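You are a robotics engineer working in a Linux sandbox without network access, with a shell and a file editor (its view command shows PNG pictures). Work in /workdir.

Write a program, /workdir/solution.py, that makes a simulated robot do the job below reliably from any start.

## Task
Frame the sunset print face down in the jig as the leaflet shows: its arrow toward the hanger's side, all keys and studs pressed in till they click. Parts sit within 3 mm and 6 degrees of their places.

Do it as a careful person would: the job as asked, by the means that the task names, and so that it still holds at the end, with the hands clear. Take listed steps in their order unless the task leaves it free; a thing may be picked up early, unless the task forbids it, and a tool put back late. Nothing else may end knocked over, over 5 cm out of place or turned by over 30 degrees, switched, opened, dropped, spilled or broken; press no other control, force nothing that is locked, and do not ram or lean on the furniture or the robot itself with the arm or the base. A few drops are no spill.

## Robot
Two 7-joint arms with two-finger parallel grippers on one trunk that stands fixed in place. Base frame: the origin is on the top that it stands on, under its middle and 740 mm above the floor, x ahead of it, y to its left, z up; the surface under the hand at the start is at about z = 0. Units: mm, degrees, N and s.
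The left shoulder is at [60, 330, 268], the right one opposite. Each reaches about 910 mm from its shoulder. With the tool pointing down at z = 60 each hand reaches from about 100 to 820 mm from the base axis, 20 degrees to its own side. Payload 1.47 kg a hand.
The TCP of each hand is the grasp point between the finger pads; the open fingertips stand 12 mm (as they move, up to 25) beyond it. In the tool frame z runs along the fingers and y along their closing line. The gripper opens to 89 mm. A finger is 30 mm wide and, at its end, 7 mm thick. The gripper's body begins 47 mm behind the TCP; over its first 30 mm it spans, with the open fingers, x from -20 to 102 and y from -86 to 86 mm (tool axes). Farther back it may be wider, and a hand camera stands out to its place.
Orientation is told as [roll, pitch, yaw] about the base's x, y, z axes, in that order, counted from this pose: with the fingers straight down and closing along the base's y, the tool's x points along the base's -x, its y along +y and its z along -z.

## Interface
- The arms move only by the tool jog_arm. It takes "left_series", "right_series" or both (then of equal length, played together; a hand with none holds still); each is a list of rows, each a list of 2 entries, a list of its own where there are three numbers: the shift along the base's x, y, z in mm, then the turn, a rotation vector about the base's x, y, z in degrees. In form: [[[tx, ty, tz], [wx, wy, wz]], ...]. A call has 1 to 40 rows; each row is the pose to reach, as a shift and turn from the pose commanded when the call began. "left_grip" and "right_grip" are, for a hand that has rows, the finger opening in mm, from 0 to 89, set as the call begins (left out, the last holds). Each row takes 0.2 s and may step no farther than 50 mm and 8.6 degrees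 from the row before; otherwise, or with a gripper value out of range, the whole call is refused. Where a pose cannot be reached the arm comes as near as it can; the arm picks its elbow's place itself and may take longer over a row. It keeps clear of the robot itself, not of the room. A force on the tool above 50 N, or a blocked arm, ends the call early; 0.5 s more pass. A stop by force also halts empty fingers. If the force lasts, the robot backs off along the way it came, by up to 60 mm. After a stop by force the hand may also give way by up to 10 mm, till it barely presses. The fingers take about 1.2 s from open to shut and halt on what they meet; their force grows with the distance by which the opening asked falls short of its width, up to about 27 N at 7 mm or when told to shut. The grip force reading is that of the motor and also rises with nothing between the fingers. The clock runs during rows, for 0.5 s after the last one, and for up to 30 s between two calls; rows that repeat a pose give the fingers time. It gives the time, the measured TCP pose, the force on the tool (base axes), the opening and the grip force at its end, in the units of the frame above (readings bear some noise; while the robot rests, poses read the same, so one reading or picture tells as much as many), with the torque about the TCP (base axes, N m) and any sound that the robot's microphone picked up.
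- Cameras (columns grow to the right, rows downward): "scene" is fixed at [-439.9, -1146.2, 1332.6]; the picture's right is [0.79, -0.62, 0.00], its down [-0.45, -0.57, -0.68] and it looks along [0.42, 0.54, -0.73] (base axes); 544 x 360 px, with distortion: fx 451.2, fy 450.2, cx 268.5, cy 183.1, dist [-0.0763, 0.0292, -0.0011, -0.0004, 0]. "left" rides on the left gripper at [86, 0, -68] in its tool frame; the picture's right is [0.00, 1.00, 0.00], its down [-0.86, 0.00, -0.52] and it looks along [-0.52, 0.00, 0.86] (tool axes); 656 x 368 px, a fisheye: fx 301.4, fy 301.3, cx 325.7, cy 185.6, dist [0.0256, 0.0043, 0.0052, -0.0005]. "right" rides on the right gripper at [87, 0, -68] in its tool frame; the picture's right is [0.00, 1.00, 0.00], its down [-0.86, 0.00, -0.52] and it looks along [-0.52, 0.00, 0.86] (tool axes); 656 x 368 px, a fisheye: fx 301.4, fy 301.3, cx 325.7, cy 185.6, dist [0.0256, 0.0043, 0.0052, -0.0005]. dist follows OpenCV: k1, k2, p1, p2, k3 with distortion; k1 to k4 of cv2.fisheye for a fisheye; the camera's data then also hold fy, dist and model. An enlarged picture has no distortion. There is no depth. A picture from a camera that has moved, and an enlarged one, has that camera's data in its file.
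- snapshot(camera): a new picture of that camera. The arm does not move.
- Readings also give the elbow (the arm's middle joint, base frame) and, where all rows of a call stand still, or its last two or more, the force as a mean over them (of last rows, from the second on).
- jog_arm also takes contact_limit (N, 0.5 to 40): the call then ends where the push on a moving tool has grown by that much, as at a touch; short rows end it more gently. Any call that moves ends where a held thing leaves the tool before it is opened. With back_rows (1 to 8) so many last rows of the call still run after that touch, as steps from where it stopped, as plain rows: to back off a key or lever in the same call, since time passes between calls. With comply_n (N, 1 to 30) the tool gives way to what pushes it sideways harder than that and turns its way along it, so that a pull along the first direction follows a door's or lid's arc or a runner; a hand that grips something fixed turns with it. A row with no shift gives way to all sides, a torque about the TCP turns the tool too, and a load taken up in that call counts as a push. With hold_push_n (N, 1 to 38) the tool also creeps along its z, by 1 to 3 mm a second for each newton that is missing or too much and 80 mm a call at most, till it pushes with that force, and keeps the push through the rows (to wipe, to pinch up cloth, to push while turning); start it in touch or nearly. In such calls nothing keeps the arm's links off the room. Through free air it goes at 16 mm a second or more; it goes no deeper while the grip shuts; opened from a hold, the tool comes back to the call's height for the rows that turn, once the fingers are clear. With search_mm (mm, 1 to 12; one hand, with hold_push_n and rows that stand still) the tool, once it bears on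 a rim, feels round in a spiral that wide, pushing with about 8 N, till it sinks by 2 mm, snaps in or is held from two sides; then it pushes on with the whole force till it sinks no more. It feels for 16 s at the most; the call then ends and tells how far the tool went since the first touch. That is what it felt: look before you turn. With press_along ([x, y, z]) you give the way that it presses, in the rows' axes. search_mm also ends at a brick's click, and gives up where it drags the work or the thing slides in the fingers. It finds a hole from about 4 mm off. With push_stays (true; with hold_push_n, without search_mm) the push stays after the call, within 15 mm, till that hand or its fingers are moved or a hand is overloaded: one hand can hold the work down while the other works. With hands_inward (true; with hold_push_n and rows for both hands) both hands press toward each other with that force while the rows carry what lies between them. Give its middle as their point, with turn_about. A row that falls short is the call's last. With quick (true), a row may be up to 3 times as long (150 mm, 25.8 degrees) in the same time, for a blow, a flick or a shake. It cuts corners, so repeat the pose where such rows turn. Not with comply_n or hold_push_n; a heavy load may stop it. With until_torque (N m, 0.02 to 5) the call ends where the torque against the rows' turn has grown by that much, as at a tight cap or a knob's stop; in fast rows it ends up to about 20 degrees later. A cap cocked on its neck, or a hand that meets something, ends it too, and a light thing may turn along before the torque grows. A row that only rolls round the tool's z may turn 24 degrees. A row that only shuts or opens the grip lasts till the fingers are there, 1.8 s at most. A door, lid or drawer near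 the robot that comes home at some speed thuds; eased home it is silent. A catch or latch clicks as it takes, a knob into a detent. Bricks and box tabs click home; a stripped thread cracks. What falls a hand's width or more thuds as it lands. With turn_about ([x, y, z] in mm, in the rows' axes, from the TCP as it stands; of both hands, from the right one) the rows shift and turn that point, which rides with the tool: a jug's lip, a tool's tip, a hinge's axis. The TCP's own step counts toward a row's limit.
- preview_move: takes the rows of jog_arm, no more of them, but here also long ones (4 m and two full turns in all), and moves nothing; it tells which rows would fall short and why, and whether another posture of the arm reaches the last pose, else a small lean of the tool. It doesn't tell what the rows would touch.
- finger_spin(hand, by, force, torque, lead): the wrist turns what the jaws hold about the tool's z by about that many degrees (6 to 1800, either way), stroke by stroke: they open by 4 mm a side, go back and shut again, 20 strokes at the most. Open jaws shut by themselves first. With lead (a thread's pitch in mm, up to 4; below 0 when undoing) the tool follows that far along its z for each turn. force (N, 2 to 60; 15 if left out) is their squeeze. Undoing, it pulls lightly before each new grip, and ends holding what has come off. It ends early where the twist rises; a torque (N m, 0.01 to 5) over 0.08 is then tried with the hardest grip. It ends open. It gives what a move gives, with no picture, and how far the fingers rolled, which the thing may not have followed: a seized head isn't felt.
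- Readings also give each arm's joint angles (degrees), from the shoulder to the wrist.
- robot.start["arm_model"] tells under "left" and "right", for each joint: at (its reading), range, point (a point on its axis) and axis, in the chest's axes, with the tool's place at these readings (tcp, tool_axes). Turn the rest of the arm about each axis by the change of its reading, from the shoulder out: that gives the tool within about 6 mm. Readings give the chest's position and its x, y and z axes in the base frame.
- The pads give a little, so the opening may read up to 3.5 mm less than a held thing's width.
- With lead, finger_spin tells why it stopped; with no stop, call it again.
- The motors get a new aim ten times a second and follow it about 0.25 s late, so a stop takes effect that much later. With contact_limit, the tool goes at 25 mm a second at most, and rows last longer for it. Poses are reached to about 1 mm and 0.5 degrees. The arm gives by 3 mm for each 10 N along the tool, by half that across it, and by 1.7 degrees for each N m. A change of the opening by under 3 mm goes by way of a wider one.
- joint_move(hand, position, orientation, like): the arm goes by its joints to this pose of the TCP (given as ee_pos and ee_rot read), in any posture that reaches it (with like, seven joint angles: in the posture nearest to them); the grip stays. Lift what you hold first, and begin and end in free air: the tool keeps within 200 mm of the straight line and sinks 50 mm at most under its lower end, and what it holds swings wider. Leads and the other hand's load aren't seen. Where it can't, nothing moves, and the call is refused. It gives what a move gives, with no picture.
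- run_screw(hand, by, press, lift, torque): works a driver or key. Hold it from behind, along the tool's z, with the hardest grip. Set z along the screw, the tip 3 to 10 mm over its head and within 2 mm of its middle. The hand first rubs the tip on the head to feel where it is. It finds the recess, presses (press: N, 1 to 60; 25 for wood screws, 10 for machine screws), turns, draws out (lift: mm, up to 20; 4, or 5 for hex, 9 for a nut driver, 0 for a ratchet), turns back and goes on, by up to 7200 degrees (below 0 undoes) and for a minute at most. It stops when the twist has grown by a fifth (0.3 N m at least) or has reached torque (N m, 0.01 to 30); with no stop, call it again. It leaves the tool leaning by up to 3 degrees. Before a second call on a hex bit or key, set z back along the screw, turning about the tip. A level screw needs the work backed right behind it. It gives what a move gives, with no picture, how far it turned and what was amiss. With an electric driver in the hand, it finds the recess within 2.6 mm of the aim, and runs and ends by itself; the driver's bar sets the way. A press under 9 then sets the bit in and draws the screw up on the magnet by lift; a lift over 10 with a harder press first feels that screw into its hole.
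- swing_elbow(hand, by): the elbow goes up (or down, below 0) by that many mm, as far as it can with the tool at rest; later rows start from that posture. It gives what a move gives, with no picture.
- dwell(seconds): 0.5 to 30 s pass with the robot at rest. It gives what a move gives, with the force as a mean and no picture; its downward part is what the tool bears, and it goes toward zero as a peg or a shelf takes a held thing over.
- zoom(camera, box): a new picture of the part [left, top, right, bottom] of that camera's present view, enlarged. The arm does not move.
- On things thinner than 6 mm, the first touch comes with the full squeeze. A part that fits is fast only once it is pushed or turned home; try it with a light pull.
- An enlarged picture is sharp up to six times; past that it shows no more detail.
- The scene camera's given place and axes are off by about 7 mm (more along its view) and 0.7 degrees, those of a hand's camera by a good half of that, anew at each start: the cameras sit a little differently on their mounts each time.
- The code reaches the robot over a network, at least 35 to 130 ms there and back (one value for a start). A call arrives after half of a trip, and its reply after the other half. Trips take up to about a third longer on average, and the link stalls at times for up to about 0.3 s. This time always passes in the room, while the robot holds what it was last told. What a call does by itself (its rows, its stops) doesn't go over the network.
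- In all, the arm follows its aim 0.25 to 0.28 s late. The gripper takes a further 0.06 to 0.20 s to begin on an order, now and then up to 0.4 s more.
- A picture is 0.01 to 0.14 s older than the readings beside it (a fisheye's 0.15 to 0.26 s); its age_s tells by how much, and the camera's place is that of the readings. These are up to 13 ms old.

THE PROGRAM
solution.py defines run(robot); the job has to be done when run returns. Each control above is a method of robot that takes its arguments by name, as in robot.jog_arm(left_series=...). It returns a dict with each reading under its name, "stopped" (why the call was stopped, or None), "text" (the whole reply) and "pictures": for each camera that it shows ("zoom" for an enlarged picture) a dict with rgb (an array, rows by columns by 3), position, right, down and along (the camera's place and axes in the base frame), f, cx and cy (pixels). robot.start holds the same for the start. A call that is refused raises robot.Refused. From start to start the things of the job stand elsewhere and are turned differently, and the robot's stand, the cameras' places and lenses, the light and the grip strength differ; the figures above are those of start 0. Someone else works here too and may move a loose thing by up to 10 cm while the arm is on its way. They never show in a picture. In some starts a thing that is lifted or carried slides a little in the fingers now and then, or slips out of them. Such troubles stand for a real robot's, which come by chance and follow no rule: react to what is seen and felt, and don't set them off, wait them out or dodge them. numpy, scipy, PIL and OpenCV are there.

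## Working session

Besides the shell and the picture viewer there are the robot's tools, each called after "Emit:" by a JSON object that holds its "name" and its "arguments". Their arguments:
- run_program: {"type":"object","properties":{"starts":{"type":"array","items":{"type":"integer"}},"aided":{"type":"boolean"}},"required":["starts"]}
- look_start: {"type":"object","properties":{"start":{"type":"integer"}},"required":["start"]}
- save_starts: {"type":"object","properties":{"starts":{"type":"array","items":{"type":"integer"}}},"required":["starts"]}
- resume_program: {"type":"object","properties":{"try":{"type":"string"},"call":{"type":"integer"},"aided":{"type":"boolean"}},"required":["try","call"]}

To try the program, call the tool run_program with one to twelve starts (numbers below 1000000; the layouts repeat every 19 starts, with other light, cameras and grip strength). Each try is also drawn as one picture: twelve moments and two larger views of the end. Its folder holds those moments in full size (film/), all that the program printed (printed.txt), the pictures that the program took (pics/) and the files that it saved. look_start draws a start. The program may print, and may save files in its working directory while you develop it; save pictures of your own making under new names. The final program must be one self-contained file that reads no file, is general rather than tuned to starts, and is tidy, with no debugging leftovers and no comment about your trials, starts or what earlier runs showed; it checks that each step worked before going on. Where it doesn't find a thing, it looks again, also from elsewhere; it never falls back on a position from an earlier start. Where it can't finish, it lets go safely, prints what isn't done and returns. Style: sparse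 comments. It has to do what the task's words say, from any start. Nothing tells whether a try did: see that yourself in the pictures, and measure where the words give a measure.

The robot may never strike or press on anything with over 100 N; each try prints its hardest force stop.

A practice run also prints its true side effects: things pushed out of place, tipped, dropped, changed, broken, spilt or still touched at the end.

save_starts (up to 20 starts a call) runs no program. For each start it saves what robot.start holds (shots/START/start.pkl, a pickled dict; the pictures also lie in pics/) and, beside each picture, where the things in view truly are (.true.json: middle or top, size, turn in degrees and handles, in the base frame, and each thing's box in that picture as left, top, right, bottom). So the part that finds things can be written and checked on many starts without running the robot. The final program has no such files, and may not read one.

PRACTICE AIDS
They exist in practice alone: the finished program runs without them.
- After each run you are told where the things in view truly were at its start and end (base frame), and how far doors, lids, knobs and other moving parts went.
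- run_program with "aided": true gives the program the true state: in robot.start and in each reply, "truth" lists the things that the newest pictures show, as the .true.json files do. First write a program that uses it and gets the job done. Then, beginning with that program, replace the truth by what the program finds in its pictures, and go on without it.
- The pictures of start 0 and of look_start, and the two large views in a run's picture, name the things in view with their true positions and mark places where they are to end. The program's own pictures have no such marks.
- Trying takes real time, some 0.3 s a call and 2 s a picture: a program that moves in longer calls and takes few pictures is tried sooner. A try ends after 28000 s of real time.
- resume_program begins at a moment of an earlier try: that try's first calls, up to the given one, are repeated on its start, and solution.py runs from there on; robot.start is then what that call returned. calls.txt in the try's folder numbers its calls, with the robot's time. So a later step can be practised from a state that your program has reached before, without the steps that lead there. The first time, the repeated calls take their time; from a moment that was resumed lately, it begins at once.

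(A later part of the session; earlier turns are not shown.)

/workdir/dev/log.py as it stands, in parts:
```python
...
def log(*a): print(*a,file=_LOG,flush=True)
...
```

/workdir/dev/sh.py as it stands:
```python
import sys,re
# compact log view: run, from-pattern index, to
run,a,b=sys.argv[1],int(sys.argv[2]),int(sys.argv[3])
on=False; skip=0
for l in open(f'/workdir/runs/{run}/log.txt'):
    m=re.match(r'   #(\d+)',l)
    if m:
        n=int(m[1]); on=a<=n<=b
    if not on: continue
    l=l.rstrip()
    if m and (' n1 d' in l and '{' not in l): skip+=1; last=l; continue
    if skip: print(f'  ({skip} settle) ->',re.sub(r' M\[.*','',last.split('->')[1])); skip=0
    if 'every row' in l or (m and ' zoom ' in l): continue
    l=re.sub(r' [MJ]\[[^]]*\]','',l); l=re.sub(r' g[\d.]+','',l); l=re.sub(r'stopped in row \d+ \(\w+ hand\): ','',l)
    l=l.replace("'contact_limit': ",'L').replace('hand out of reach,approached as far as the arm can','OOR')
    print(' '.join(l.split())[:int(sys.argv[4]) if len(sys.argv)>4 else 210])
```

View /tmp/a.png

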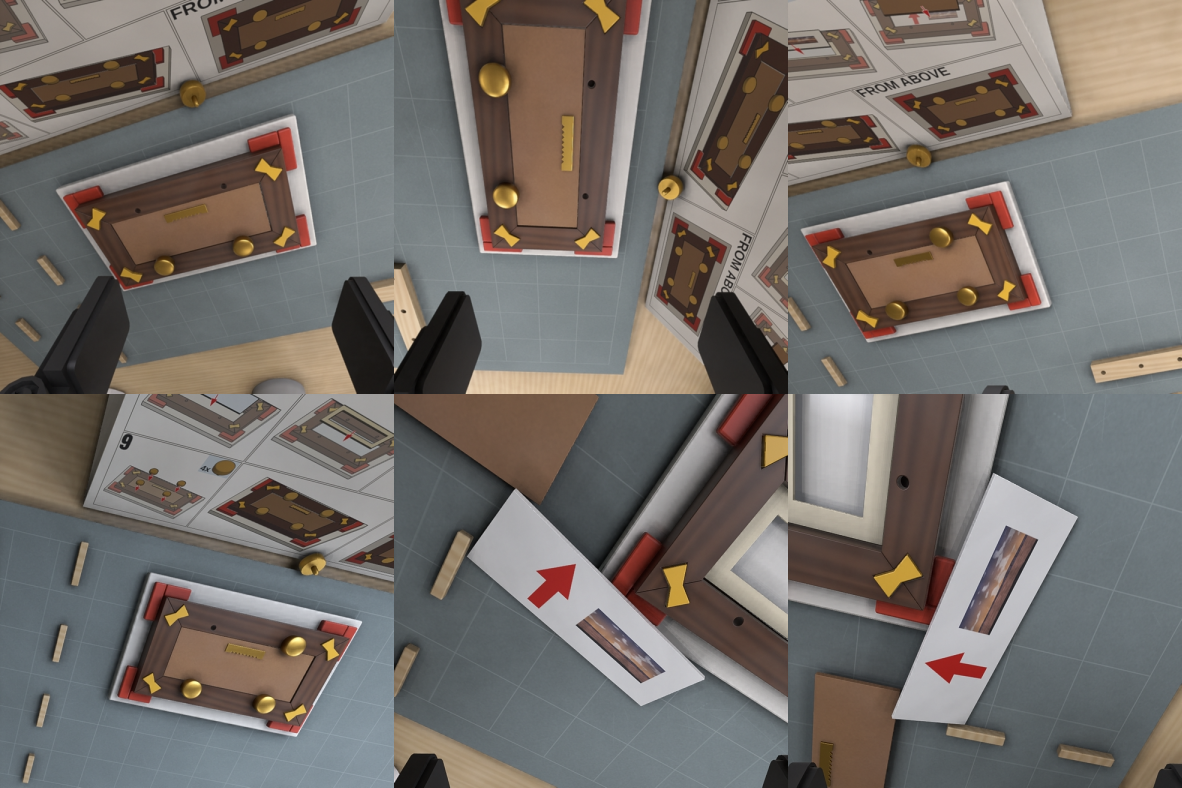

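```bash
cd /workdir && for r in runs/019*; do echo "== $r"; grep -v '   #' $r/log.txt | awk '/^DROP (pane|mount|print|backing)|slipped/{f=1} f&&/^PICK/{print; f=0; g=1; next} g&&/^=choose/{print; g=0} /^!!/&&!/practice/{print; f=1}' | cut -c1-110 | awk '!s[$0]++' | head -16; done
```

```text
== runs/019_start114
PICK <pane [323.7 119.5 17.8 92.2 6.1 -1.8] s1 f0>
=choose_plan -> Plan(c4.2 right w56.4 m8.0 tip[-55. 0. -4.9] Goal([412.1 -83.7 48.8 90. 8. -0. ] slot) put[ 41
PICK <mount [437.2 22. 41.6 91.2 12.7 0.4] s1 f0>
=choose_plan -> Plan(c1.6 right w56.4 m8.0 tip[20. -0. -7.2] Goal([412.1 -83.6 49.8 90. 8. -0. ] slot) put[412
PICK <mount [422.4 -28.5 42.3 -90.1 1.1 2.5] s1 f0>
=choose_plan -> Plan(c7.8 right w56.4 m8.0 tip[ 0. 0. -1.2] Goal([412.1 -83.6 49.8 -90. -8. 0. ] slot) put[412
!! pick Slip a part slipped out of the fingers
PICK <mount [425.1 -27.9 42.5 -89.4 1.1 2.6] s1 f0>
=choose_plan -> Plan(c5.3 right w56.4 m2.5 tip[ 0. 0. -3.5] Goal([412.1 -83.6 49.8 90. 8. -0. ] slot) put[412.
PICK <backing [403.2 54.8 35.6 -87.7 -12.4 -1.9] s1 f0>
=choose_plan -> Plan(c0.4 right w56.4 m8.0 tip[ 0. 0. -6.4] Goal([412.1 -83.5 50.8 -90. -8. 0. ] slot) put[412
!! secure Trouble the stud is not seated
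PICK <stud [ 376.4 -129.9 49.3 -172. 42. 3.8] s1 f0>
=choose_plan -> Plan(c4.6 right w21.6 m8.0 tip[ 3. -0. -2.5] Goal([ 377.3 -129.8 42.7 0. -0. 0. ] slot) put[ 3
== runs/019_start127
!! pick Trouble the key is not as it was
PICK <key [ 172.7 -299.3 6.4 77.1 -0. 0. ] s1 f0>
=choose_plan -> Plan(c20.3 left w12.6 m8.0 tip[-1.5 0. 6.4] Goal([450.9 154.2 34.5 135. 0. 0. ] slot) put[442.
!! insert Trouble the key does not go in
PICK <key [ 323.5 -199.2 15.4 145.9 -0. 0. ] s1 f0>
=choose_plan -> Plan(c3.1 left w22 m8.0 tip[ 0. 0. -0.] Goal([450.9 154.2 34.5 -45. -0. -0. ] slot) put[ 451. 
!! secure Trouble the pane is not seated
PICK <pane [412.3 65.3 35.7 90.2 -4.5 -0.1] s1 f0>
=choose_plan ->
PICK <mount [449.1 204.2 34.5 -91.1 -12.1 -0.1] s1 f0>
=choose_plan -> Plan(c0.4 left w56.4 m8.0 tip[ 0. 0. -5.7] Goal([412. 66.4 49.8 -90. -8. 0. ] slot) put[412. 6
!! insert Trouble the mount does not go in
PICK <print [214.4 314.8 19.9 -90. 0. 0. ] s1 f0>
=choose_plan -> Plan(c7.0 left w56.4 m8.0 tip[40. -0. -4.9] Goal([412. 66.4 49.8 -90. -8. 0. ] slot) put[412. 
PICK <backing [405.5 132. 43.6 -92.2 1.1 -2.8] s1 f0>
=choose_plan -> Plan(c6.0 left w56.4 m8.0 tip[-55. 0. -4.4] Goal([412. 63.9 50.8 -90. 8. 0. ] slot) put[412. 1
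== runs/019_start134
!! pick Trouble the fingers did not get down to the long rail
PICK <long rail [316.8 10.2 21.4 -85.3 0.2 4.5] s1 f0>
=choose_plan -> Plan(c1.7 right w26 m8.0 tip[-18. 0. 0.] Goal([370.3 15. 30. -89.9 0. 0. ] slot) put[370. 33. 
PICK <long rail [316.9 10.3 21.7 -85.2 -0.1 4.8] s1 f0>
=choose_plan -> Plan(c1.6 right w26 m8.0 tip[18. 0. -1.] Goal([370.3 15. 30. -89.9 0. 0. ] slot) put[370. -3. 
PICK <long rail [323.2 -6.6 19.1 94.9 1.1 0. ] s1 f0>
=choose_plan -> Plan(c5.5 right w26 m8.0 tip[0. 0. 2.] Goal([370.3 15. 30. -89.9 0. 0. ] slot) put[370. 15. 57
!! pick Trouble the long rail is not as it was
PICK <long rail [317.3 5.6 21.4 -85.2 0.1 4.7] s1 f0>
=choose_plan -> Plan(c2.0 left w26 m8.0 tip[0. 0. 0.] Goal([370.3 15. 30. -89.9 0. 0. ] slot) put[370. 15. 55.
!! pick Trouble the key is not as it was
PICK <key [ 457.1 -200.6 15.4 104.7 0. 0. ] s1 f0>
=choose_plan -> Plan(c2.3 right w22 m8.0 tip[ 0. 0. -0.] Goal([451.2 -74.1 34.5 45. -0. 0. ] slot) put[451. -7
PICK <mount [451. 168.7 30.8 -91.2 -12.1 0.5] s1 f0>
=choose_plan -> Plan(c0.4 left w56.4 m8.0 tip[ 0. 0. -5.7] Goal([412.1 16.1 49.8 -90. -8. 0. ] slot) put[412. 
!! inspect Trouble the print is not where it was
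== runs/019_start137
!! step Refused it found no way there; nothing moved
PICK <key [260.8 112.9 15.4 135.1 -0. 0. ] s1 f0>
=choose_plan -> Plan(c2.8 right w22 m8.0 tip[ 0. 0. -0.] Goal([451.5 104.3 34.5 134.9 -0. -0. ] slot) put[ 452
PICK <mount [439.6 111.2 42.2 89.3 4.2 -0.1] s1 f0>
=choose_plan -> Plan(c3.5 left w56.4 m8.0 tip[40. 0. -5.2] Goal([412.4 16.5 49.8 89.9 8. 0. ] slot) put[412. 5
!! secure Trouble the mount is not seated
PICK <mount [412.2 11.8 36.3 -90.1 -4.7 -0.5] s1 f0>
=choose_plan ->
PICK <print [390.7 44. 42.5 -90.9 -0.2 -4. ] s1 f0>
=choose_plan -> Plan(c1.3 left w56.4 m8.0 tip[ 0. 0. -4.] Goal([411.7 13.5 49.9 -89.9 8. 0. ] slot) put[412. 1
!! survey Lost it was not found on the table
== runs/019_start139
!! insert Trouble the short rail does not go in
PICK <key [297.7 61.3 15.4 1.5 0. 0. ] s1 f0>
=choose_plan -> Plan(c2.1 left w22 m8.0 tip[ 0. 0. -0.] Goal([373.1 203.6 34.5 45.1 -0. 0. ] slot) put[373. 20
PICK <print [ 324.2 227.7 22.9 -100.5 0.2 23. ] s1 f0>
=choose_plan ->
!! pick Lost no way was found to take the print
== runs/019_start140
!! inspect Trouble the short rail is not where it was
PICK <short rail [372.4 109.7 48. 148.2 0. 0. ] s1 f0>
=choose_plan -> Plan(c0.1 left w26 m8.0 tip[ 0. 0. -1.] Goal([411.8 206.7 30. 180. -0. 0. ] slot) put[412. 207
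PICK <print [363.3 175.7 43.8 -97.1 1.2 0.8] s1 f0>
=choose_plan -> Plan(c0.7 left w56.4 m8.0 tip[ 0. 0. -5.7] Goal([411.5 113.8 49.8 -90.1 8. -0. ] slot) put[411
PICK <print [377. 158.4 43.3 -95.5 0.8 -0.9] s1 f0>
== runs/019_start142
!! pick Trouble the key is not as it was
PICK <key [ 339.8 -189.4 15.4 157.9 -0. 0. ] s1 f0>
=choose_plan -> Plan(c2.4 right w22 m8.0 tip[ 0. 0. -0.] Goal([401. -23.7 34.5 45. -0. 0. ] slot) put[401. -24
PICK <mount [368.3 85.8 41.7 -90.4 0.9 2.1] s1 f0>
=choose_plan -> Plan(c8.4 left w56.4 m8.0 tip[ 0. 0. -1.] Goal([362.1 66.5 49.8 -90. -8. 0. ] slot) put[362. 6
!! pick Slip a part slipped out of the fingers
PICK <mount [383.9 83.7 42. -93.4 1.4 3.4] s1 f0>
=choose_plan -> Plan(c2.4 left w56.4 m8.0 tip[ 0. 0. -3.5] Goal([362.1 66.5 49.8 -90. -8. 0. ] slot) put[362. 
!! secure Trouble the print is not seated
PICK <print [362.5 51.9 39.2 -90.1 -3. 1.5] s1 f0>
=choose_plan -> Plan(c13.1 left w56.4 m5.0 tip[55. -0. -1.] Goal([362.1 66.5 49.8 -90. -8. 0. ] slot) put[362.
!! pick Trouble the fingers did not close on the print
PICK <backing [341.4 315. 20.8 -89.9 -0. -0. ] s1 f0>
=choose_plan -> Plan(c0.9 left w56.4 m8.0 tip[ 0. 0. -6.4] Goal([362.1 66.6 50.8 -90. -8. 0. ] slot) put[362. 
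== runs/019_start144
!! pick Trouble the long rail is not as it was
PICK <long rail [272.3 -66.9 17.9 86.5 -0. -0. ] s1 f0>
=choose_plan -> Plan(c3.0 right w26 m2.5 tip[ 0. 0. -1.] Goal([453.8 114.9 30. 90. 0. -0. ] slot) put[454. 115
PICK <print [ 281.3 274.3 17.9 -101.3 4.1 -0.8] s1 f0>
=choose_plan -> Plan(c0.7 left w56.4 m8.0 tip[ 0. 0. -5.4] Goal([412. 114.2 49.8 -90.1 8. 0. ] slot) put[412. 
PICK <backing [405.4 191.6 43.6 -91.2 1.4 -2.6] s1 f0>
=choose_plan -> Plan(c4.6 left w56.4 m8.0 tip[-55. 0. -6.4] Goal([412. 114.1 50.8 -90.1 8. 0. ] slot) put[412.
!! step Slip a part slipped out of the fingers
PICK <stud [ 308. -158.1 19.6 -11.9 46.6 0.8] s1 f0>
=choose_plan -> Plan(c6.3 right w21.6 m8.0 tip[-1.5 0. -1.4] Goal([377.2 160.4 42.7 -90.1 -0. 0. ] slot) put[3
```

```bash
cd /workdir && cat > /tmp/c.sh <<'E'
#!/bin/bash
# run pattern nth before after
n=$(grep -n "$2" runs/$1/log.txt | sed -n "$3p" | cut -d: -f1); c=$(head -$n runs/$1/log.txt | grep -o '^   #[0-9]*' | tail -1 | tr -d ' #'); python3 dev/sh.py $1 $((c-$4)) $((c+$5)) ${6:-150}
E
chmod +x /tmp/c.sh; /tmp/c.sh 019_start137 "SECURE <mount" 1 16 18; echo; grep -v '   #' runs/019_start137/log.txt | grep -A22 "mount is not seated" | cut -c1-130
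```

```text
#488 t883 l n1 d[0. 0. 0.] {'left_grip': 0.0} -> [440.0,150.4,56.0] [-0.1,-4.7,89.2] F[-0.3,1.6,0.5] o56.4
#489 t884 l n2 d[0. 0. 0.] -> [440.0,150.4,56.0] [-0.1,-4.7,89.2] F[-0.3,0.0,0.6] o56.4
=recheck <mount [439.7 113.1 42.3 89.3 4.2 -0.1] s1 f1> [v76] -> [0.76 [439.62 113.38 42.27 89.75 4.24 -0.1 ]]
=in_fingers v76 -> [[ 40.6 -0.26 9.64 179.61 -8.42 179.9 ] 0.89]
#491 t886 l n6 d[ 0. 0. 20.] -> [440.3,150.1,75.8] [-0.1,-4.7,89.2] F[0.3,0.5,-1.1] o56.4
#493 t890 l n13 d[-27.8 -96.5 1.4] -> [412.0,54.2,77.3] [-0.2,-0.8,89.8] F[-0.9,-0.2,0.5] o56.4
INSERT Goal([412.4 16.5 49.8 89.9 8. 0. ] slot)
=in_fingers v77 -> [[ 39.84 -0.23 9.62 179.55 -8.68 179.74] 0.86]
=fit frame [v77] [-0.57 -2.91 0.02 -0.01 -0. 0.11] 0.85
#495 t892 l n2 d[-0.6 -4.9 0. ] -> [412.2,49.6,76.1] [-0.2,-0.8,89.8] F[0.5,1.1,0.3] o56.4
#496 t893 l n4 d[ 0. 0. -11.] {L3} -> [411.6,50.7,65.9] [-0.1,-0.9,89.9] F[-0.8,1.0,0.0] o56.4
  (3 settle) ->  [411.4,49.5,66.3] [-0.2,-0.8,89.8] F[0.6,-0.2,0.0]
#500 t897 l n5 d[ 0. 0. -4.5] {L2} -> [411.2,49.1,61.5] [-0.2,-0.8,89.8] F[0.0,-0.1,-1.1] o56.4
#501 t899 l n3 d[-0. 3. 0.] {L3} -> [412.2,51.3,61.6] [-0.2,-0.8,89.9] F[-0.1,-0.6,0.5] o56.4
#502 t900 l n1 d[0. 0. 0.] {'left_grip': 65.4} -> [411.8,51.4,61.5] [-0.2,-0.8,89.9] F[0.2,0.2,-0.1] o65.1
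  (1 settle) ->  [411.8,51.4,61.5] [-0.2,-0.8,89.8] F[-1.0,0.4,0.5]
#504 t902 l n6 d[ 0. 0. 25.] -> [412.2,52.2,87.0] [-0.2,-0.8,89.9] F[-0.6,0.1,0.5] o65.1
SECURE <mount [411.9 12.4 31. -89.9 -0. 0. ] s1 f0>
#505 t906 l n10 d[ 0.2 -40. -15.3] {'left_grip': 36.0} -> [412.0,11.5,71.4] [0.1,0.2,90.1] F[-0.6,0.1,-0.5] o36.0
  (3 settle) ->  [412.4,12.4,71.3] [0.2,0.2,90.1] F[0.5,0.1,0.1]
#509 t912 l n21 d[ 0. 0. -20.] {L2} -> [411.6,12.6,61.9] [0.1,0.2,90.1] F[-0.6,0.0,0.4] o36.0 touch
#510 t913 l n6 d[ 0. 0. 45.] -> [411.7,12.4,108.7] [0.1,0.2,90.1] F[-0.4,-0.3,-0.3] o36.0
#511 t919 l n21 d[ -0.1 94.5 -27.7] {'left_grip': 0.0} -> [410.7,107.7,78.7] [0.1,0.0,179.9] F[0.4,0.1,-0.1] o0.0
  (2 settle) ->  [411.7,107.2,78.8] [0.1,0.0,179.9] F[0.2,0.2,0.1]
#514 t924 l n13 d[ 0. 0. -19.] {L2} -> [411.7,106.7,62.9] [0.1,0.0,179.9] F[-0.4,0.4,-0.3] o0.0 touch
#515 t926 l n7 d[ 0. -9. 0.] {L6} -> [412.0,97.3,63.2] [0.1,0.0,179.9] F[0.0,-0.6,-0.1] o0.0
#516 t928 l n6 d[ 0. 0. 20.] -> [412.9,98.1,84.2] [0.2,0.1,179.9] F[-0.1,-0.7,1.1] o0.0
#517 t931 l n14 d[ 0.2 -180. -3.7] -> [412.5,-82.3,79.0] [0.1,-0.1,179.8] F[-0.6,-0.3,-0.2] o0.0
  (1 settle) ->  [412.5,-82.3,79.0] [0.1,-0.1,179.8] F[0.4,-0.4,0.5]
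#519 t936 l n13 d[ 0. 0. -19.] {L2} -> [412.2,-82.1,63.3] [0.1,-0.1,179.8] F[-1.0,0.4,0.9] o0.0 touch
#520 t938 l n7 d[-0. 9. -0.] {L6} -> [412.6,-72.7,63.3] [0.1,-0.1,179.8] F[1.0,-0.8,-0.5] o0.0
#521 t939 l n6 d[ 0. 0. 20.] -> [412.1,-73.2,83.9] [0.1,-0.1,179.8] F[0.6,0.3,0.2] o0.0
#522 t944 l n21 d[44.5 30.5 -4.1] -> [457.1,-43.0,78.8] [-0.1,-0.2,89.9] F[-0.3,0.9,-0.6] o0.0

!! secure Trouble the mount is not seated
RECOVER
LOOK_ROUND [412.2 13. 82.7]
=fit jig [v78 v79] [-0.14  2.27 -0.   -0.   -0.    0.07] 0.84
=recheck <backing [390.6 264.7 21. -89.9 -0. 0. ] s1 f0> [v78] -> [0.99 [390.33 265.38 20.96 -89.92 -0.01 0.03]]
=recheck <stud [156.5 -21.9 14. -1.9 -0. 0. ] s1 f0> [v79] -> [0.82 [155.76 -23.08 14. -1.94 -0. 0. ]]
=recheck <mount [411.9 12.4 31. -89.9 -0. 0. ] s0 f0> [v79 v78] -> [0.48 [411.52 11.45 31.05 -90.28 0.01 0. ]]
=review [v78 v79] -> []
INSPECT <mount [411.9 12.4 31. -89.9 -0. 0. ] s0 f0>
=review [v80 v81] -> [<mount [412.2 11.8 36.3 -90.1 -4.7 -0.5] s0 f0>]
PICK <mount [412.2 11.8 36.3 -90.1 -4.7 -0.5] s1 f0>
=choose_plan ->
SECURE <mount [412.2 11.8 36.3 -90.1 -4.7 -0.5] s0 f1>
PICK <print [214.7 264.5 19.9 -89.9 0. 0. ] s1 f0>
=choose_plan -> Plan(c3.5 left w56.4 m8.0 tip[ 0. 0. -4.9] Goal([411.7 15.9 49.9 -89.9 -8. 0. ] slot) put[412. 11. 66. 90. -10. -0
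=recheck <print [214.7 264.5 19.9 -89.9 0. 0. ] s1 f1> [v82] -> [0.95 [214.88 265.16 19.89 -89.91 0.03 0.02]]
=recheck <print [214.9 265.2 19.9 -89.9 0. 0. ] s1 f1> [v83] -> [0.52 [214.7 265.57 19.9 -89.98 0.05 0.01]]
=in_fingers v83 -> [[ -1.82 0.27 15.63 -0.2 18.26 178.63] 0.93]
DROP print 10 13 [394.  39.  67. -91.  -7.   0.]
!! step Slip a part was let go for practice
RECOVER
LOOK_ROUND [412.1 14.8 56.9]
=fit jig [v84 v85] [ 0.25  0.62 -0.01 -0.02 -0.   -0.03] 0.74
```

```bash
cd /workdir && cat > /tmp/t10.py <<'E'
import re,glob,numpy as np
R=[]
for f in sorted(glob.glob('runs/01[789]*/log.txt')):
    for l in open(f):
        m=re.match(r'PICK <([a-z ]+) \[',l)
        if m: sh=m[1]
        m=re.match(r'=fit (frame|jig) \[(v\d+)\] \[(.*?)\] (\S+)',l)
        if m:
            d=np.array(m[3].split(),float); R.append((sh,d[0],d[1],d[5],float(m[4])))
            if np.hypot(*d[:2])>1.4 or float(m[4])<0.45: print(f[5:18],sh,m[2],d[[0,1,5]],m[4])
for s in dict.fromkeys(r[0] for r in R):
    a=np.array([r[1:] for r in R if r[0]==s]); print(s,len(a),a[:,:3].std(0).round(2),np.percentile(a[:,3],[0,10,50]).round(2))
E
python3 /tmp/t10.py; /tmp/c.sh 019_start139 "short rail does not go" 1 42 0 130 | head -42
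```

```text
017_start113/ key v39 [-0.65  3.2   0.18] 0.97
017_start113/ key v42 [ 0.49 -3.55 -0.15] 0.83
017_start113/ pane v97 [ 0.6   3.73 -0.02] 0.83
017_start113/ pane v100 [-0.41 -2.96 -0.22] 0.75
017_start113/ pane v108 [3.54 2.01 2.05] 0.70
017_start113/ pane v111 [-3.53  1.08 -2.15] 0.83
017_start113/ pane v119 [0.43 3.2  0.01] 0.83
017_start113/ pane v134 [-0.09  3.22 -0.14] 0.85
018_start119/ long rail v18 [-1.89 -0.2  -0.05] 0.99
018_start119/ stud v90 [1.7  0.25 0.54] 0.61
018_start122/ stud v68 [0.21 1.5  0.07] 0.98
018_start122/ stud v72 [ 0.3  -1.84 -0.19] 0.95
018_start131/ key v39 [-3.62  2.25  2.26] 0.78
018_start131/ key v43 [ 2.97 -2.92 -1.78] 0.89
018_start131/ stud v64 [ 1.54  0.23 -0.79] 0.89
019_start114/ stud v109 [ 1.15  1.43 -0.3 ] 0.58
019_start134/ mount v103 [-0.36  2.74 -0.12] 0.91
019_start137/ mount v77 [-0.57 -2.91  0.11] 0.85
019_start140/ stud v108 [ 2.19 -0.9  -0.38] 0.76
019_start140/ stud v116 [-1.2   1.44  0.47] 0.79
long rail 56 [0.37 0.3  0.08] [0.88 0.96 0.99]
short rail 59 [0.29 0.29 0.05] [0.87 0.93 0.97]
key 115 [0.66 0.71 0.37] [0.49 0.6  0.77]
pane 35 [0.97 1.2  0.53] [0.61 0.71 0.8 ]
mount 26 [0.54 0.89 0.19] [0.52 0.6  0.74]
print 22 [0.58 0.39 0.2 ] [0.53 0.64 0.76]
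backing 22 [0.53 0.38 0.22] [0.57 0.7  0.78]
stud 92 [0.62 0.57 0.28] [0.52 0.67 0.82]
#222 t392 l n1 d[0. 0. 0.] {'left_grip': 0.0} -> [454.4,-190.4,42.3] [-0.2,0.0,92.1] F[-0.1,0.3,-0.6] o26.0
#223 t394 l n2 d[0. 0. 0.] -> [454.4,-190.4,42.3] [-0.2,0.0,92.1] F[-0.7,0.3,0.5] o26.0
=recheck <short rail [ 454.7 -190.3 18.2 92.1 0. -0. ] s1 f1> [v39] -> [0.82 [ 454.37 -190.37 18.2 92.17 0.04 -0.03]]
=in_fingers v39 -> [[ -0.46 0.1 24.93 179.91 -0.01 -179.99] 0.99]
#225 t396 l n6 d[ 0. 0. 20.] -> [455.1,-190.4,62.7] [-0.2,0.0,92.1] F[0.2,-0.1,-0.3] o26.0
#227 t401 l n23 d[-42.8 397.1 17.7] -> [411.9,207.1,79.9] [0.0,-0.1,-179.9] F[-0.1,-0.8,0.0] o26.0
INSERT Goal([ 411.8 206.6 30. -180. -0. -0. ] slot)
=in_fingers v40 -> [[ -0.51 0.06 25.01 179.92 0.14 179.97] 0.94]
=fit jig [v40] [ 0.07 0.11 0. -0. 0. -0.03] 0.98
#229 t402 l n2 d[0.1 3.1 0. ] -> [412.0,209.9,79.8] [0.0,-0.1,-179.9] F[0.3,0.5,-0.5] o26.0
#230 t404 l n6 d[ 0. 0. -17.] {L3} -> [412.0,210.1,62.1] [0.0,-0.1,-179.9] F[-0.2,-0.5,-0.2] o26.0
  (3 settle) ->  [412.1,208.3,63.6] [0.0,-0.1,-179.9] F[0.3,0.2,0.4]
#234 t409 l n8 d[ 0. -5. -0.] {L6} -> [411.7,205.8,62.6] [-0.3,-0.2,-180.0] F[-0.5,5.1,1.1] o26.0
  (6 settle) ->  [412.4,206.5,63.2] [0.0,-0.1,-179.9] F[0.7,0.0,-0.5]
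#241 t416 l n9 d[ 0. 0. -8.7] {L5} -> [412.5,205.9,57.6] [-0.1,-0.2,-179.9] F[0.2,1.0,0.5] o26.0 touch
#242 t417 l n2 d[-0. 2.3 5.5] -> [412.4,208.1,63.1] [0.1,-0.1,-179.9] F[-0.2,-1.5,0.6] o26.0
  (2 settle) ->  [412.2,208.6,63.6] [0.1,0.0,-179.8] F[0.0,-1.8,1.6]
#245 t421 l n8 d[ 0. -5. -0.] {L6} -> [412.2,205.5,62.9] [-0.2,0.0,-180.0] F[0.7,3.6,-0.3] o26.0
  (3 settle) ->  [412.1,205.7,63.3] [0.0,-0.1,-179.9] F[-0.1,0.0,-0.4]
#249 t426 l n9 d[ 0. 0. -8.7] {L5} -> [412.7,205.9,57.6] [0.0,-0.1,-179.9] F[-0.3,0.6,1.3] o26.0 touch
#250 t427 l n2 d[-0. 3.1 5.5] -> [412.0,207.6,62.2] [0.2,0.0,-180.0] F[0.4,-2.9,-1.0] o26.0
  (1 settle) ->  [412.0,208.6,63.4] [0.1,-0.1,-179.9] F[-0.4,-2.1,1.3]
#252 t430 l n8 d[ 0. -5. -0.] {L6} -> [412.1,205.5,63.4] [-0.2,0.0,-180.0] F[1.4,3.0,0.1] o26.0
  (1 settle) ->  [412.0,207.2,63.1] [0.0,-0.1,-179.9] F[-0.5,-0.8,-0.6]
#254 t433 l n9 d[ 0. 0. -8.7] {L5} -> [412.4,207.4,57.4] [0.0,-0.1,-179.9] F[-0.6,-1.6,0.7] o26.0 touch
#255 t434 l n2 d[-0. 2. 5.7] -> [412.3,208.8,63.7] [0.2,-0.1,-179.9] F[0.8,-2.8,0.5] o26.0
#256 t436 l n8 d[ 0. -5. -0.] {L6} -> [412.2,205.4,62.5] [-0.2,-0.1,-180.0] F[0.5,3.4,-0.3] o26.0
  (7 settle) ->  [411.9,205.5,63.2] [-0.1,0.1,-179.9] F[2.2,2.6,-0.8]
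#264 t444 l n9 d[ 0. 0. -8.7] {L5} -> [412.1,205.5,57.5] [-0.1,-0.1,-179.9] F[1.4,0.6,0.3] o26.0 touch
!! insert Trouble the short rail does not go in
RECOVER
```

```bash
cd /workdir && wc -l src/*.py && cat src/a_base.py src/b_shapes.py
```

```text
   88 src/a_base.py
  208 src/b_shapes.py
  189 src/c_vision.py
  222 src/d_find.py
  165 src/e_hand.py
  198 src/f_bench.py
  187 src/g_plan.py
  516 src/h_job.py
 1773 total
"""Assembles the panorama frame in its jig, in the order of the leaflet."""
import copy
import functools
import itertools
from collections import namedtuple

import cv2
import numpy as np
from scipy.optimize import linprog
from scipy.spatial import ConvexHull
from scipy.spatial.transform import Rotation

inv = np.linalg.inv
norm = np.linalg.norm


class Trouble(Exception):
    """A step did not work."""


class Slip(Trouble):
    """The part has left the fingers."""


class Lost(Exception):
    """The job cannot be finished."""


# ---------------------------------------------------------------- poses

def pose(p=(0, 0, 0), yaw=0.0, pitch=0.0, roll=0.0):
    T = np.eye(4)
    T[:3, :3] = Rotation.from_euler("xyz", [roll, pitch, yaw], degrees=True).as_matrix()
    T[:3, 3] = p
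    return T


DOWN = pose(pitch=180)


def apply(T, points):
    return np.asarray(points, float) @ T[:3, :3].T + T[:3, 3]


def shifted(T, d):
    T = T.copy()
    T[:3, 3] += d
    return T


def raised(T, dz):
    return shifted(T, (0, 0, dz))


def nudged(T, step):
    """T shifted by step[:3] and turned about its own origin by step[3:] (degrees)."""
    T = shifted(T, step[:3])
    T[:3, :3] = Rotation.from_rotvec(step[3:], degrees=True).as_matrix() @ T[:3, :3]
    return T


def between(A, B):
    """The step that nudges A to B."""
    turn = Rotation.from_matrix(B[:3, :3] @ A[:3, :3].T).as_rotvec(degrees=True)
    return np.r_[B[:3, 3] - A[:3, 3], turn]


def wrap(angle):
    return (angle + 180.0) % 360.0 - 180.0


def heading(v):
    return np.degrees(np.arctan2(v[1], v[0]))


def tilt(T):
    return np.degrees(np.arccos(np.clip(T[2, 2], -1, 1)))


def unit(v):
    return v / np.maximum(norm(v, axis=-1, keepdims=True), 1e-9)


def tool_angles(T):
    """Yaw, pitch and roll of a tool pose, as the robot counts them."""
    return Rotation.from_matrix((T @ DOWN)[:3, :3]).as_euler("xyz", degrees=True)[::-1]


# ---------------------------------------------------------------- shapes

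def rectangle(x0, x1, y0, y1):
    return [(x0, y0), (x1, y0), (x1, y1), (x0, y1)]


def circle(x, y, r, n=24):
    return [(x + r * np.cos(a), y + r * np.sin(a)) for a in np.arange(n) * 2 * np.pi / n]


def prism(outline, *levels):
    return np.array([(x, y, z) for z in levels for x, y in outline], float)


def block(x0, x1, y0, y1, z0, z1):
    return prism(rectangle(x0, x1, y0, y1), z0, z1)


def rounded(corners, r):
    core = corners - r * np.sign(corners - corners.mean(0))
    ball = unit(np.array([v for v in itertools.product((-2, -1, 0, 1, 2), repeat=3) if any(v)], float))
    return (core[:, None] + r * ball).reshape(-1, 3)


def loop(outline, z):
    points = prism(outline, z)
    return list(zip(points, np.roll(points, -1, 0)))


def posts(outline, z0, z1):
    return list(zip(prism(outline, z0), prism(outline, z1)))


def cage(outline, z0, z1):
    return loop(outline, z0) + loop(outline, z1) + posts(outline, z0, z1)


def along(edges, spacing):
    """Points spread along edges, with their directions."""
    points, ways = [np.zeros((0, 3))], [np.zeros((0, 3))]
    for a, b in edges:
        n = max(1, int(norm(b - a) / spacing))
        points.append(a + np.outer((np.arange(n) + 1) / (n + 1), b - a))
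        ways.append(np.tile(unit(b - a), (n, 1)))
    return np.vstack(points), np.vstack(ways)


class Solid:
    """A convex body."""

    def __init__(self, points):
        hull = ConvexHull(points)
        self.corners = points[hull.vertices]
        self.planes = np.unique(hull.equations.round(5), axis=0)
        self.middle = (points.min(0) + points.max(0)) / 2
        self.radius = norm(points - self.middle, axis=1).max()

    def gap(self, points):
        return (points @ self.planes[:, :3].T + self.planes[:, 3]).max(1)

    def hides(self, points, eye, margin):
        rays = eye - points
        near = norm(np.cross(unit(rays), self.middle - points), axis=1) < self.radius + abs(margin)
        if near.any():
            room = -(points[near] @ self.planes[:, :3].T + self.planes[:, 3] - margin)
            rate = rays[near] @ self.planes[:, :3].T + 1e-9
            enter = np.where(rate < 0, room / rate, 0).max(1)
            leave = np.where(rate > 0, room / rate, 1).min(1)
            near[near] = np.maximum(enter, 0) < np.minimum(leave, 1)
        return near


class Shape:
    """Convex solids, with the sharp edges and the smooth bodies whose outlines a camera sees."""

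    def __init__(self, name, solids, edges=(), smooth=(), spacing=3.0):
        self.name, self.edges, self.smooth, self.spacing = name, edges, smooth, spacing
        self.solids = [Solid(s) for s in solids]
        self.corners = np.vstack([s.corners for s in self.solids])
        self.radius = norm(self.corners, axis=1).max()
        self.edge_points = along(edges, spacing)

    def hides(self, points, eye, margin):
        return np.any([s.hides(points, eye, margin) for s in self.solids], axis=0)

    def gap(self, points):
        return np.min([s.gap(points) for s in self.solids], axis=0)

    def box(self, T, margin):
        (x0, y0, z0), (x1, y1, z1) = self.corners.min(0), self.corners.max(0)
        return apply(T, block(x0 - margin, x1 + margin, y0 - margin, y1 + margin, z0, z1))

    def outline(self, eye):
        """The edge points that are seen from eye, with their directions."""
        points, ways = self.edge_points
        for body in self.smooth:
            ahead = unit(body.mean(0) - eye)
            across = np.linalg.svd(ahead[None])[2][1:]
            flat = (body - eye) @ across.T / ((body - eye) @ ahead)[:, None]
            rim = body[cv2.convexHull(np.float32(flat * 1e3), returnPoints=False)[:, 0]]
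            more = along([e for e in zip(rim, np.roll(rim, -1, 0)) if norm(e[1] - e[0]) > 0.8], self.spacing)
            points, ways = np.vstack([points, more[0]]), np.vstack([ways, more[1]])
        seen = ~self.hides(points, eye, -0.05)
        return points[seen], ways[seen]


def make_rail(name, length, holes=()):
    """x runs along the rail, y toward its lip."""
    tip = length / 2

    def corner(across, depth):
        return tip - 15.8 - (across + depth) / 2 ** 0.5, 2.8 + (across - depth) / 2 ** 0.5

    half = [(tip, -13), corner(-3.7, 0), corner(-7, 11.2), corner(7, 11.2), corner(3.7, 0), (tip - 25.9, 12.9)]
    top = half + [(-x, y) for x, y in half[::-1]]
    foot = [top[0], (tip - 31, 18), (31 - tip, 18), top[11]]
    solids = [prism(foot, -9, LIP - 9), prism([top[0], top[5], top[6], top[11]], -9, -3)]
    for piece in (half[:3] + [(half[2][0] - 1, -13)], half[3:] + [(half[3][0] - 1, 12.9)],
                  [(-5, -13), (half[2][0], -13), half[2], half[3], (-5, half[3][1])],
                  rectangle(-5, half[3][0], -13, 12.9)):
        solids += [prism(piece, -9, 9) * (side, 1, 1) for side in (1, -1)]
    edges = loop(top, 9) + posts([top[0], top[11]], -9, 9) + loop(foot, -9) + loop(foot, LIP - 9)[1:2]
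    for x in holes:
        edges += loop(circle(x, 7, 2.9, 16), 9)
    return Shape(name, solids, edges, spacing=2.0)


def make_key():
    wing = [(0, -3.3), (10.9, -6.2), (10.9, 6.2), (0, 3.3)]
    solids = [prism(wing, -6.4, 6.4) * (side, 1, 1) for side in (1, -1)] + [block(-10.9, 10.9, -3.3, 3.3, -6.4, 6.4)]
    return Shape("key", solids, cage(wing + [(-10.9, 6.2), (-10.9, -6.2)], -6.4, 6.4), spacing=1.2)


def make_stud():
    """The origin is in the middle of the head's straight side; the pin points down."""
    def lathed(profile, n):
        return np.vstack([prism(circle(0, 0, r, n), z) for r, z in profile])

    dome = [(11 * np.cos(a) ** 0.87, 3.5 + 3 * np.sin(a) ** 0.87) for a in np.radians([0, 12, 25, 40, 55, 70, 85])]
    head, pin = [(11, -3.5)] + dome, [(2.5, -3.5), (2.5, -PIN_END)]
    return Shape("stud", [lathed(head, 16), lathed(pin, 8)], smooth=[lathed(head, 48), lathed(pin, 16)], spacing=1.2)


def make_sheet(name, thickness, marks=()):
    """The origin is in the middle of the top face; the arrow and the hanger lie toward y. The ends count thrice."""
    outline = rectangle(-78.15, 78.15, -28.15, 28.15)
    rim = loop(outline, 0) + loop(outline, -thickness)
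    return Shape(name, [prism(outline, -thickness, 0)], rim + 2 * rim[1::2] + list(marks))


def make_jig():
    """The origin is in the middle of the plate's top."""
    stops = [stop * (x, y, 1) for x in (1, -1) for y in (1, -1)
             for stop in (block(105.5, 117.3, 27.5, 67.3, 0, 6.9), block(77.5, 105.4, 55.5, 67.3, 0, 6.9))]
    bodies = [rounded(b, 1.7) for b in [block(-125, 125, -75, 75, -12, 0)] + stops]
    return Shape("jig", bodies, smooth=bodies, spacing=4.0)


MAT_TOP, JIG_TOP, LIP, RAIL_TOP, PIN_END = 9.0, 21.0, 5.0, 18.0, 14.0
ARROW = [(-32, 22), (-44.5, 0), (-36.7, 0), (-36.7, -21.5), (-27.3, -21.5), (-27.3, 0), (-19.5, 0)]

JIG, KEY, STUD = make_jig(), make_key(), make_stud()
LONG_RAIL, SHORT_RAIL = make_rail("long rail", 209.6, (-45, 45)), make_rail("short rail", 109.6)
PANE = make_sheet("pane", 2)
MOUNT = make_sheet("mount", 3, loop(rectangle(-67, 67, -17, 17), 0))
PRINT = make_sheet("print", 3, loop(ARROW, 0) + loop(rectangle(-3.5, 58.8, -11.2, 11.2), 0))
BACKING = make_sheet("backing", 4, loop(rectangle(-22, 22, 12, 21), 2)[1:])
HANGER = Shape("hanger", [block(-22, 22, 12, 21, 0, 2)])
RAILS, SHEETS = (LONG_RAIL, SHORT_RAIL), (PANE, MOUNT, PRINT, BACKING)

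# The parts' places in the jig, in the leaflet's order.
CORNERS = list(itertools.product((-1, 1), repeat=2))
SLOTS = {
    LONG_RAIL: [pose(yaw=a) @ pose((0, -41.8, 9)) for a in (0, 180)],
    SHORT_RAIL: [pose(yaw=a) @ pose((0, -91.8, 9)) for a in (90, 270)],
    KEY: [pose((89 * x, 39 * y, 13.5), -45 * x * y) for x, y in CORNERS],
    PANE: [pose((0, 0, LIP + 2))],
    MOUNT: [pose((0, 0, LIP + 5))],
    PRINT: [pose((0, 0, LIP + 8))],
    BACKING: [pose((0, 0, LIP + 12))],
    STUD: [pose((45 * x, 34.8 * y, 21.7)) for x, y in CORNERS],
}
FRAME = Shape("frame", [apply(T, s.corners) for rail in RAILS for T in SLOTS[rail] for s in rail.solids],
              [apply(T, edge) for rail in RAILS for T in SLOTS[rail] for edge in rail.edges], spacing=2.0)

# The mat carries a wooden rack and four pairs of rests; the leaflet stands behind it.
RESTS = [pose((x, 250, MAT_TOP + 8), -90) for x in (-132, -44, 44, 132)]
MAT = Shape("mat", [block(-175, 175, -350, 350, 0, MAT_TOP), block(-129, -101, -335.5, -150.5, 0, 21)]
            + [apply(rest, block(x - 4, x + 4, -22, 22, -8, 0)) for rest in RESTS for x in (-49, 49)],
            loop(rectangle(-175, 175, -350, 350), MAT_TOP), spacing=10.0)
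LEAFLET = Shape("leaflet", [np.vstack([block(184, 370, -215, 215, 0, 8), block(325, 370, -215, 215, 270, 280)])])
STAND = Shape("stand", [prism(circle(0, 0, 50), 0, 330)]
              + [prism(circle(60, y, r), 0, top) for y in (330, -330) for r, top in ((62, 14), (50, 330))])

FINGER = Shape("finger", [block(-15, 15, 0, 7, -38, 0), block(-9, 9, 3, 13, -50, -12),
                          np.vstack([block(-14, 14, 3, 20, -50, -40), block(-14, 14, 3, 42, -85, -60)])])
WRIST = (0, 0, -247)


def finger_reach(opening):
    """How far the fingertips stand beyond the TCP."""
    return np.interp(opening, (0, 14, 26, 40, 56, 70, 80, 89), (24.2, 25.2, 25.2, 24.0, 21.7, 18.5, 15.4, 12.0))


def fingers(tool, opening):
    return [(FINGER, tool @ pose(yaw=turn) @ pose((0, opening / 2, finger_reach(opening)))) for turn in (0, 180)]
```

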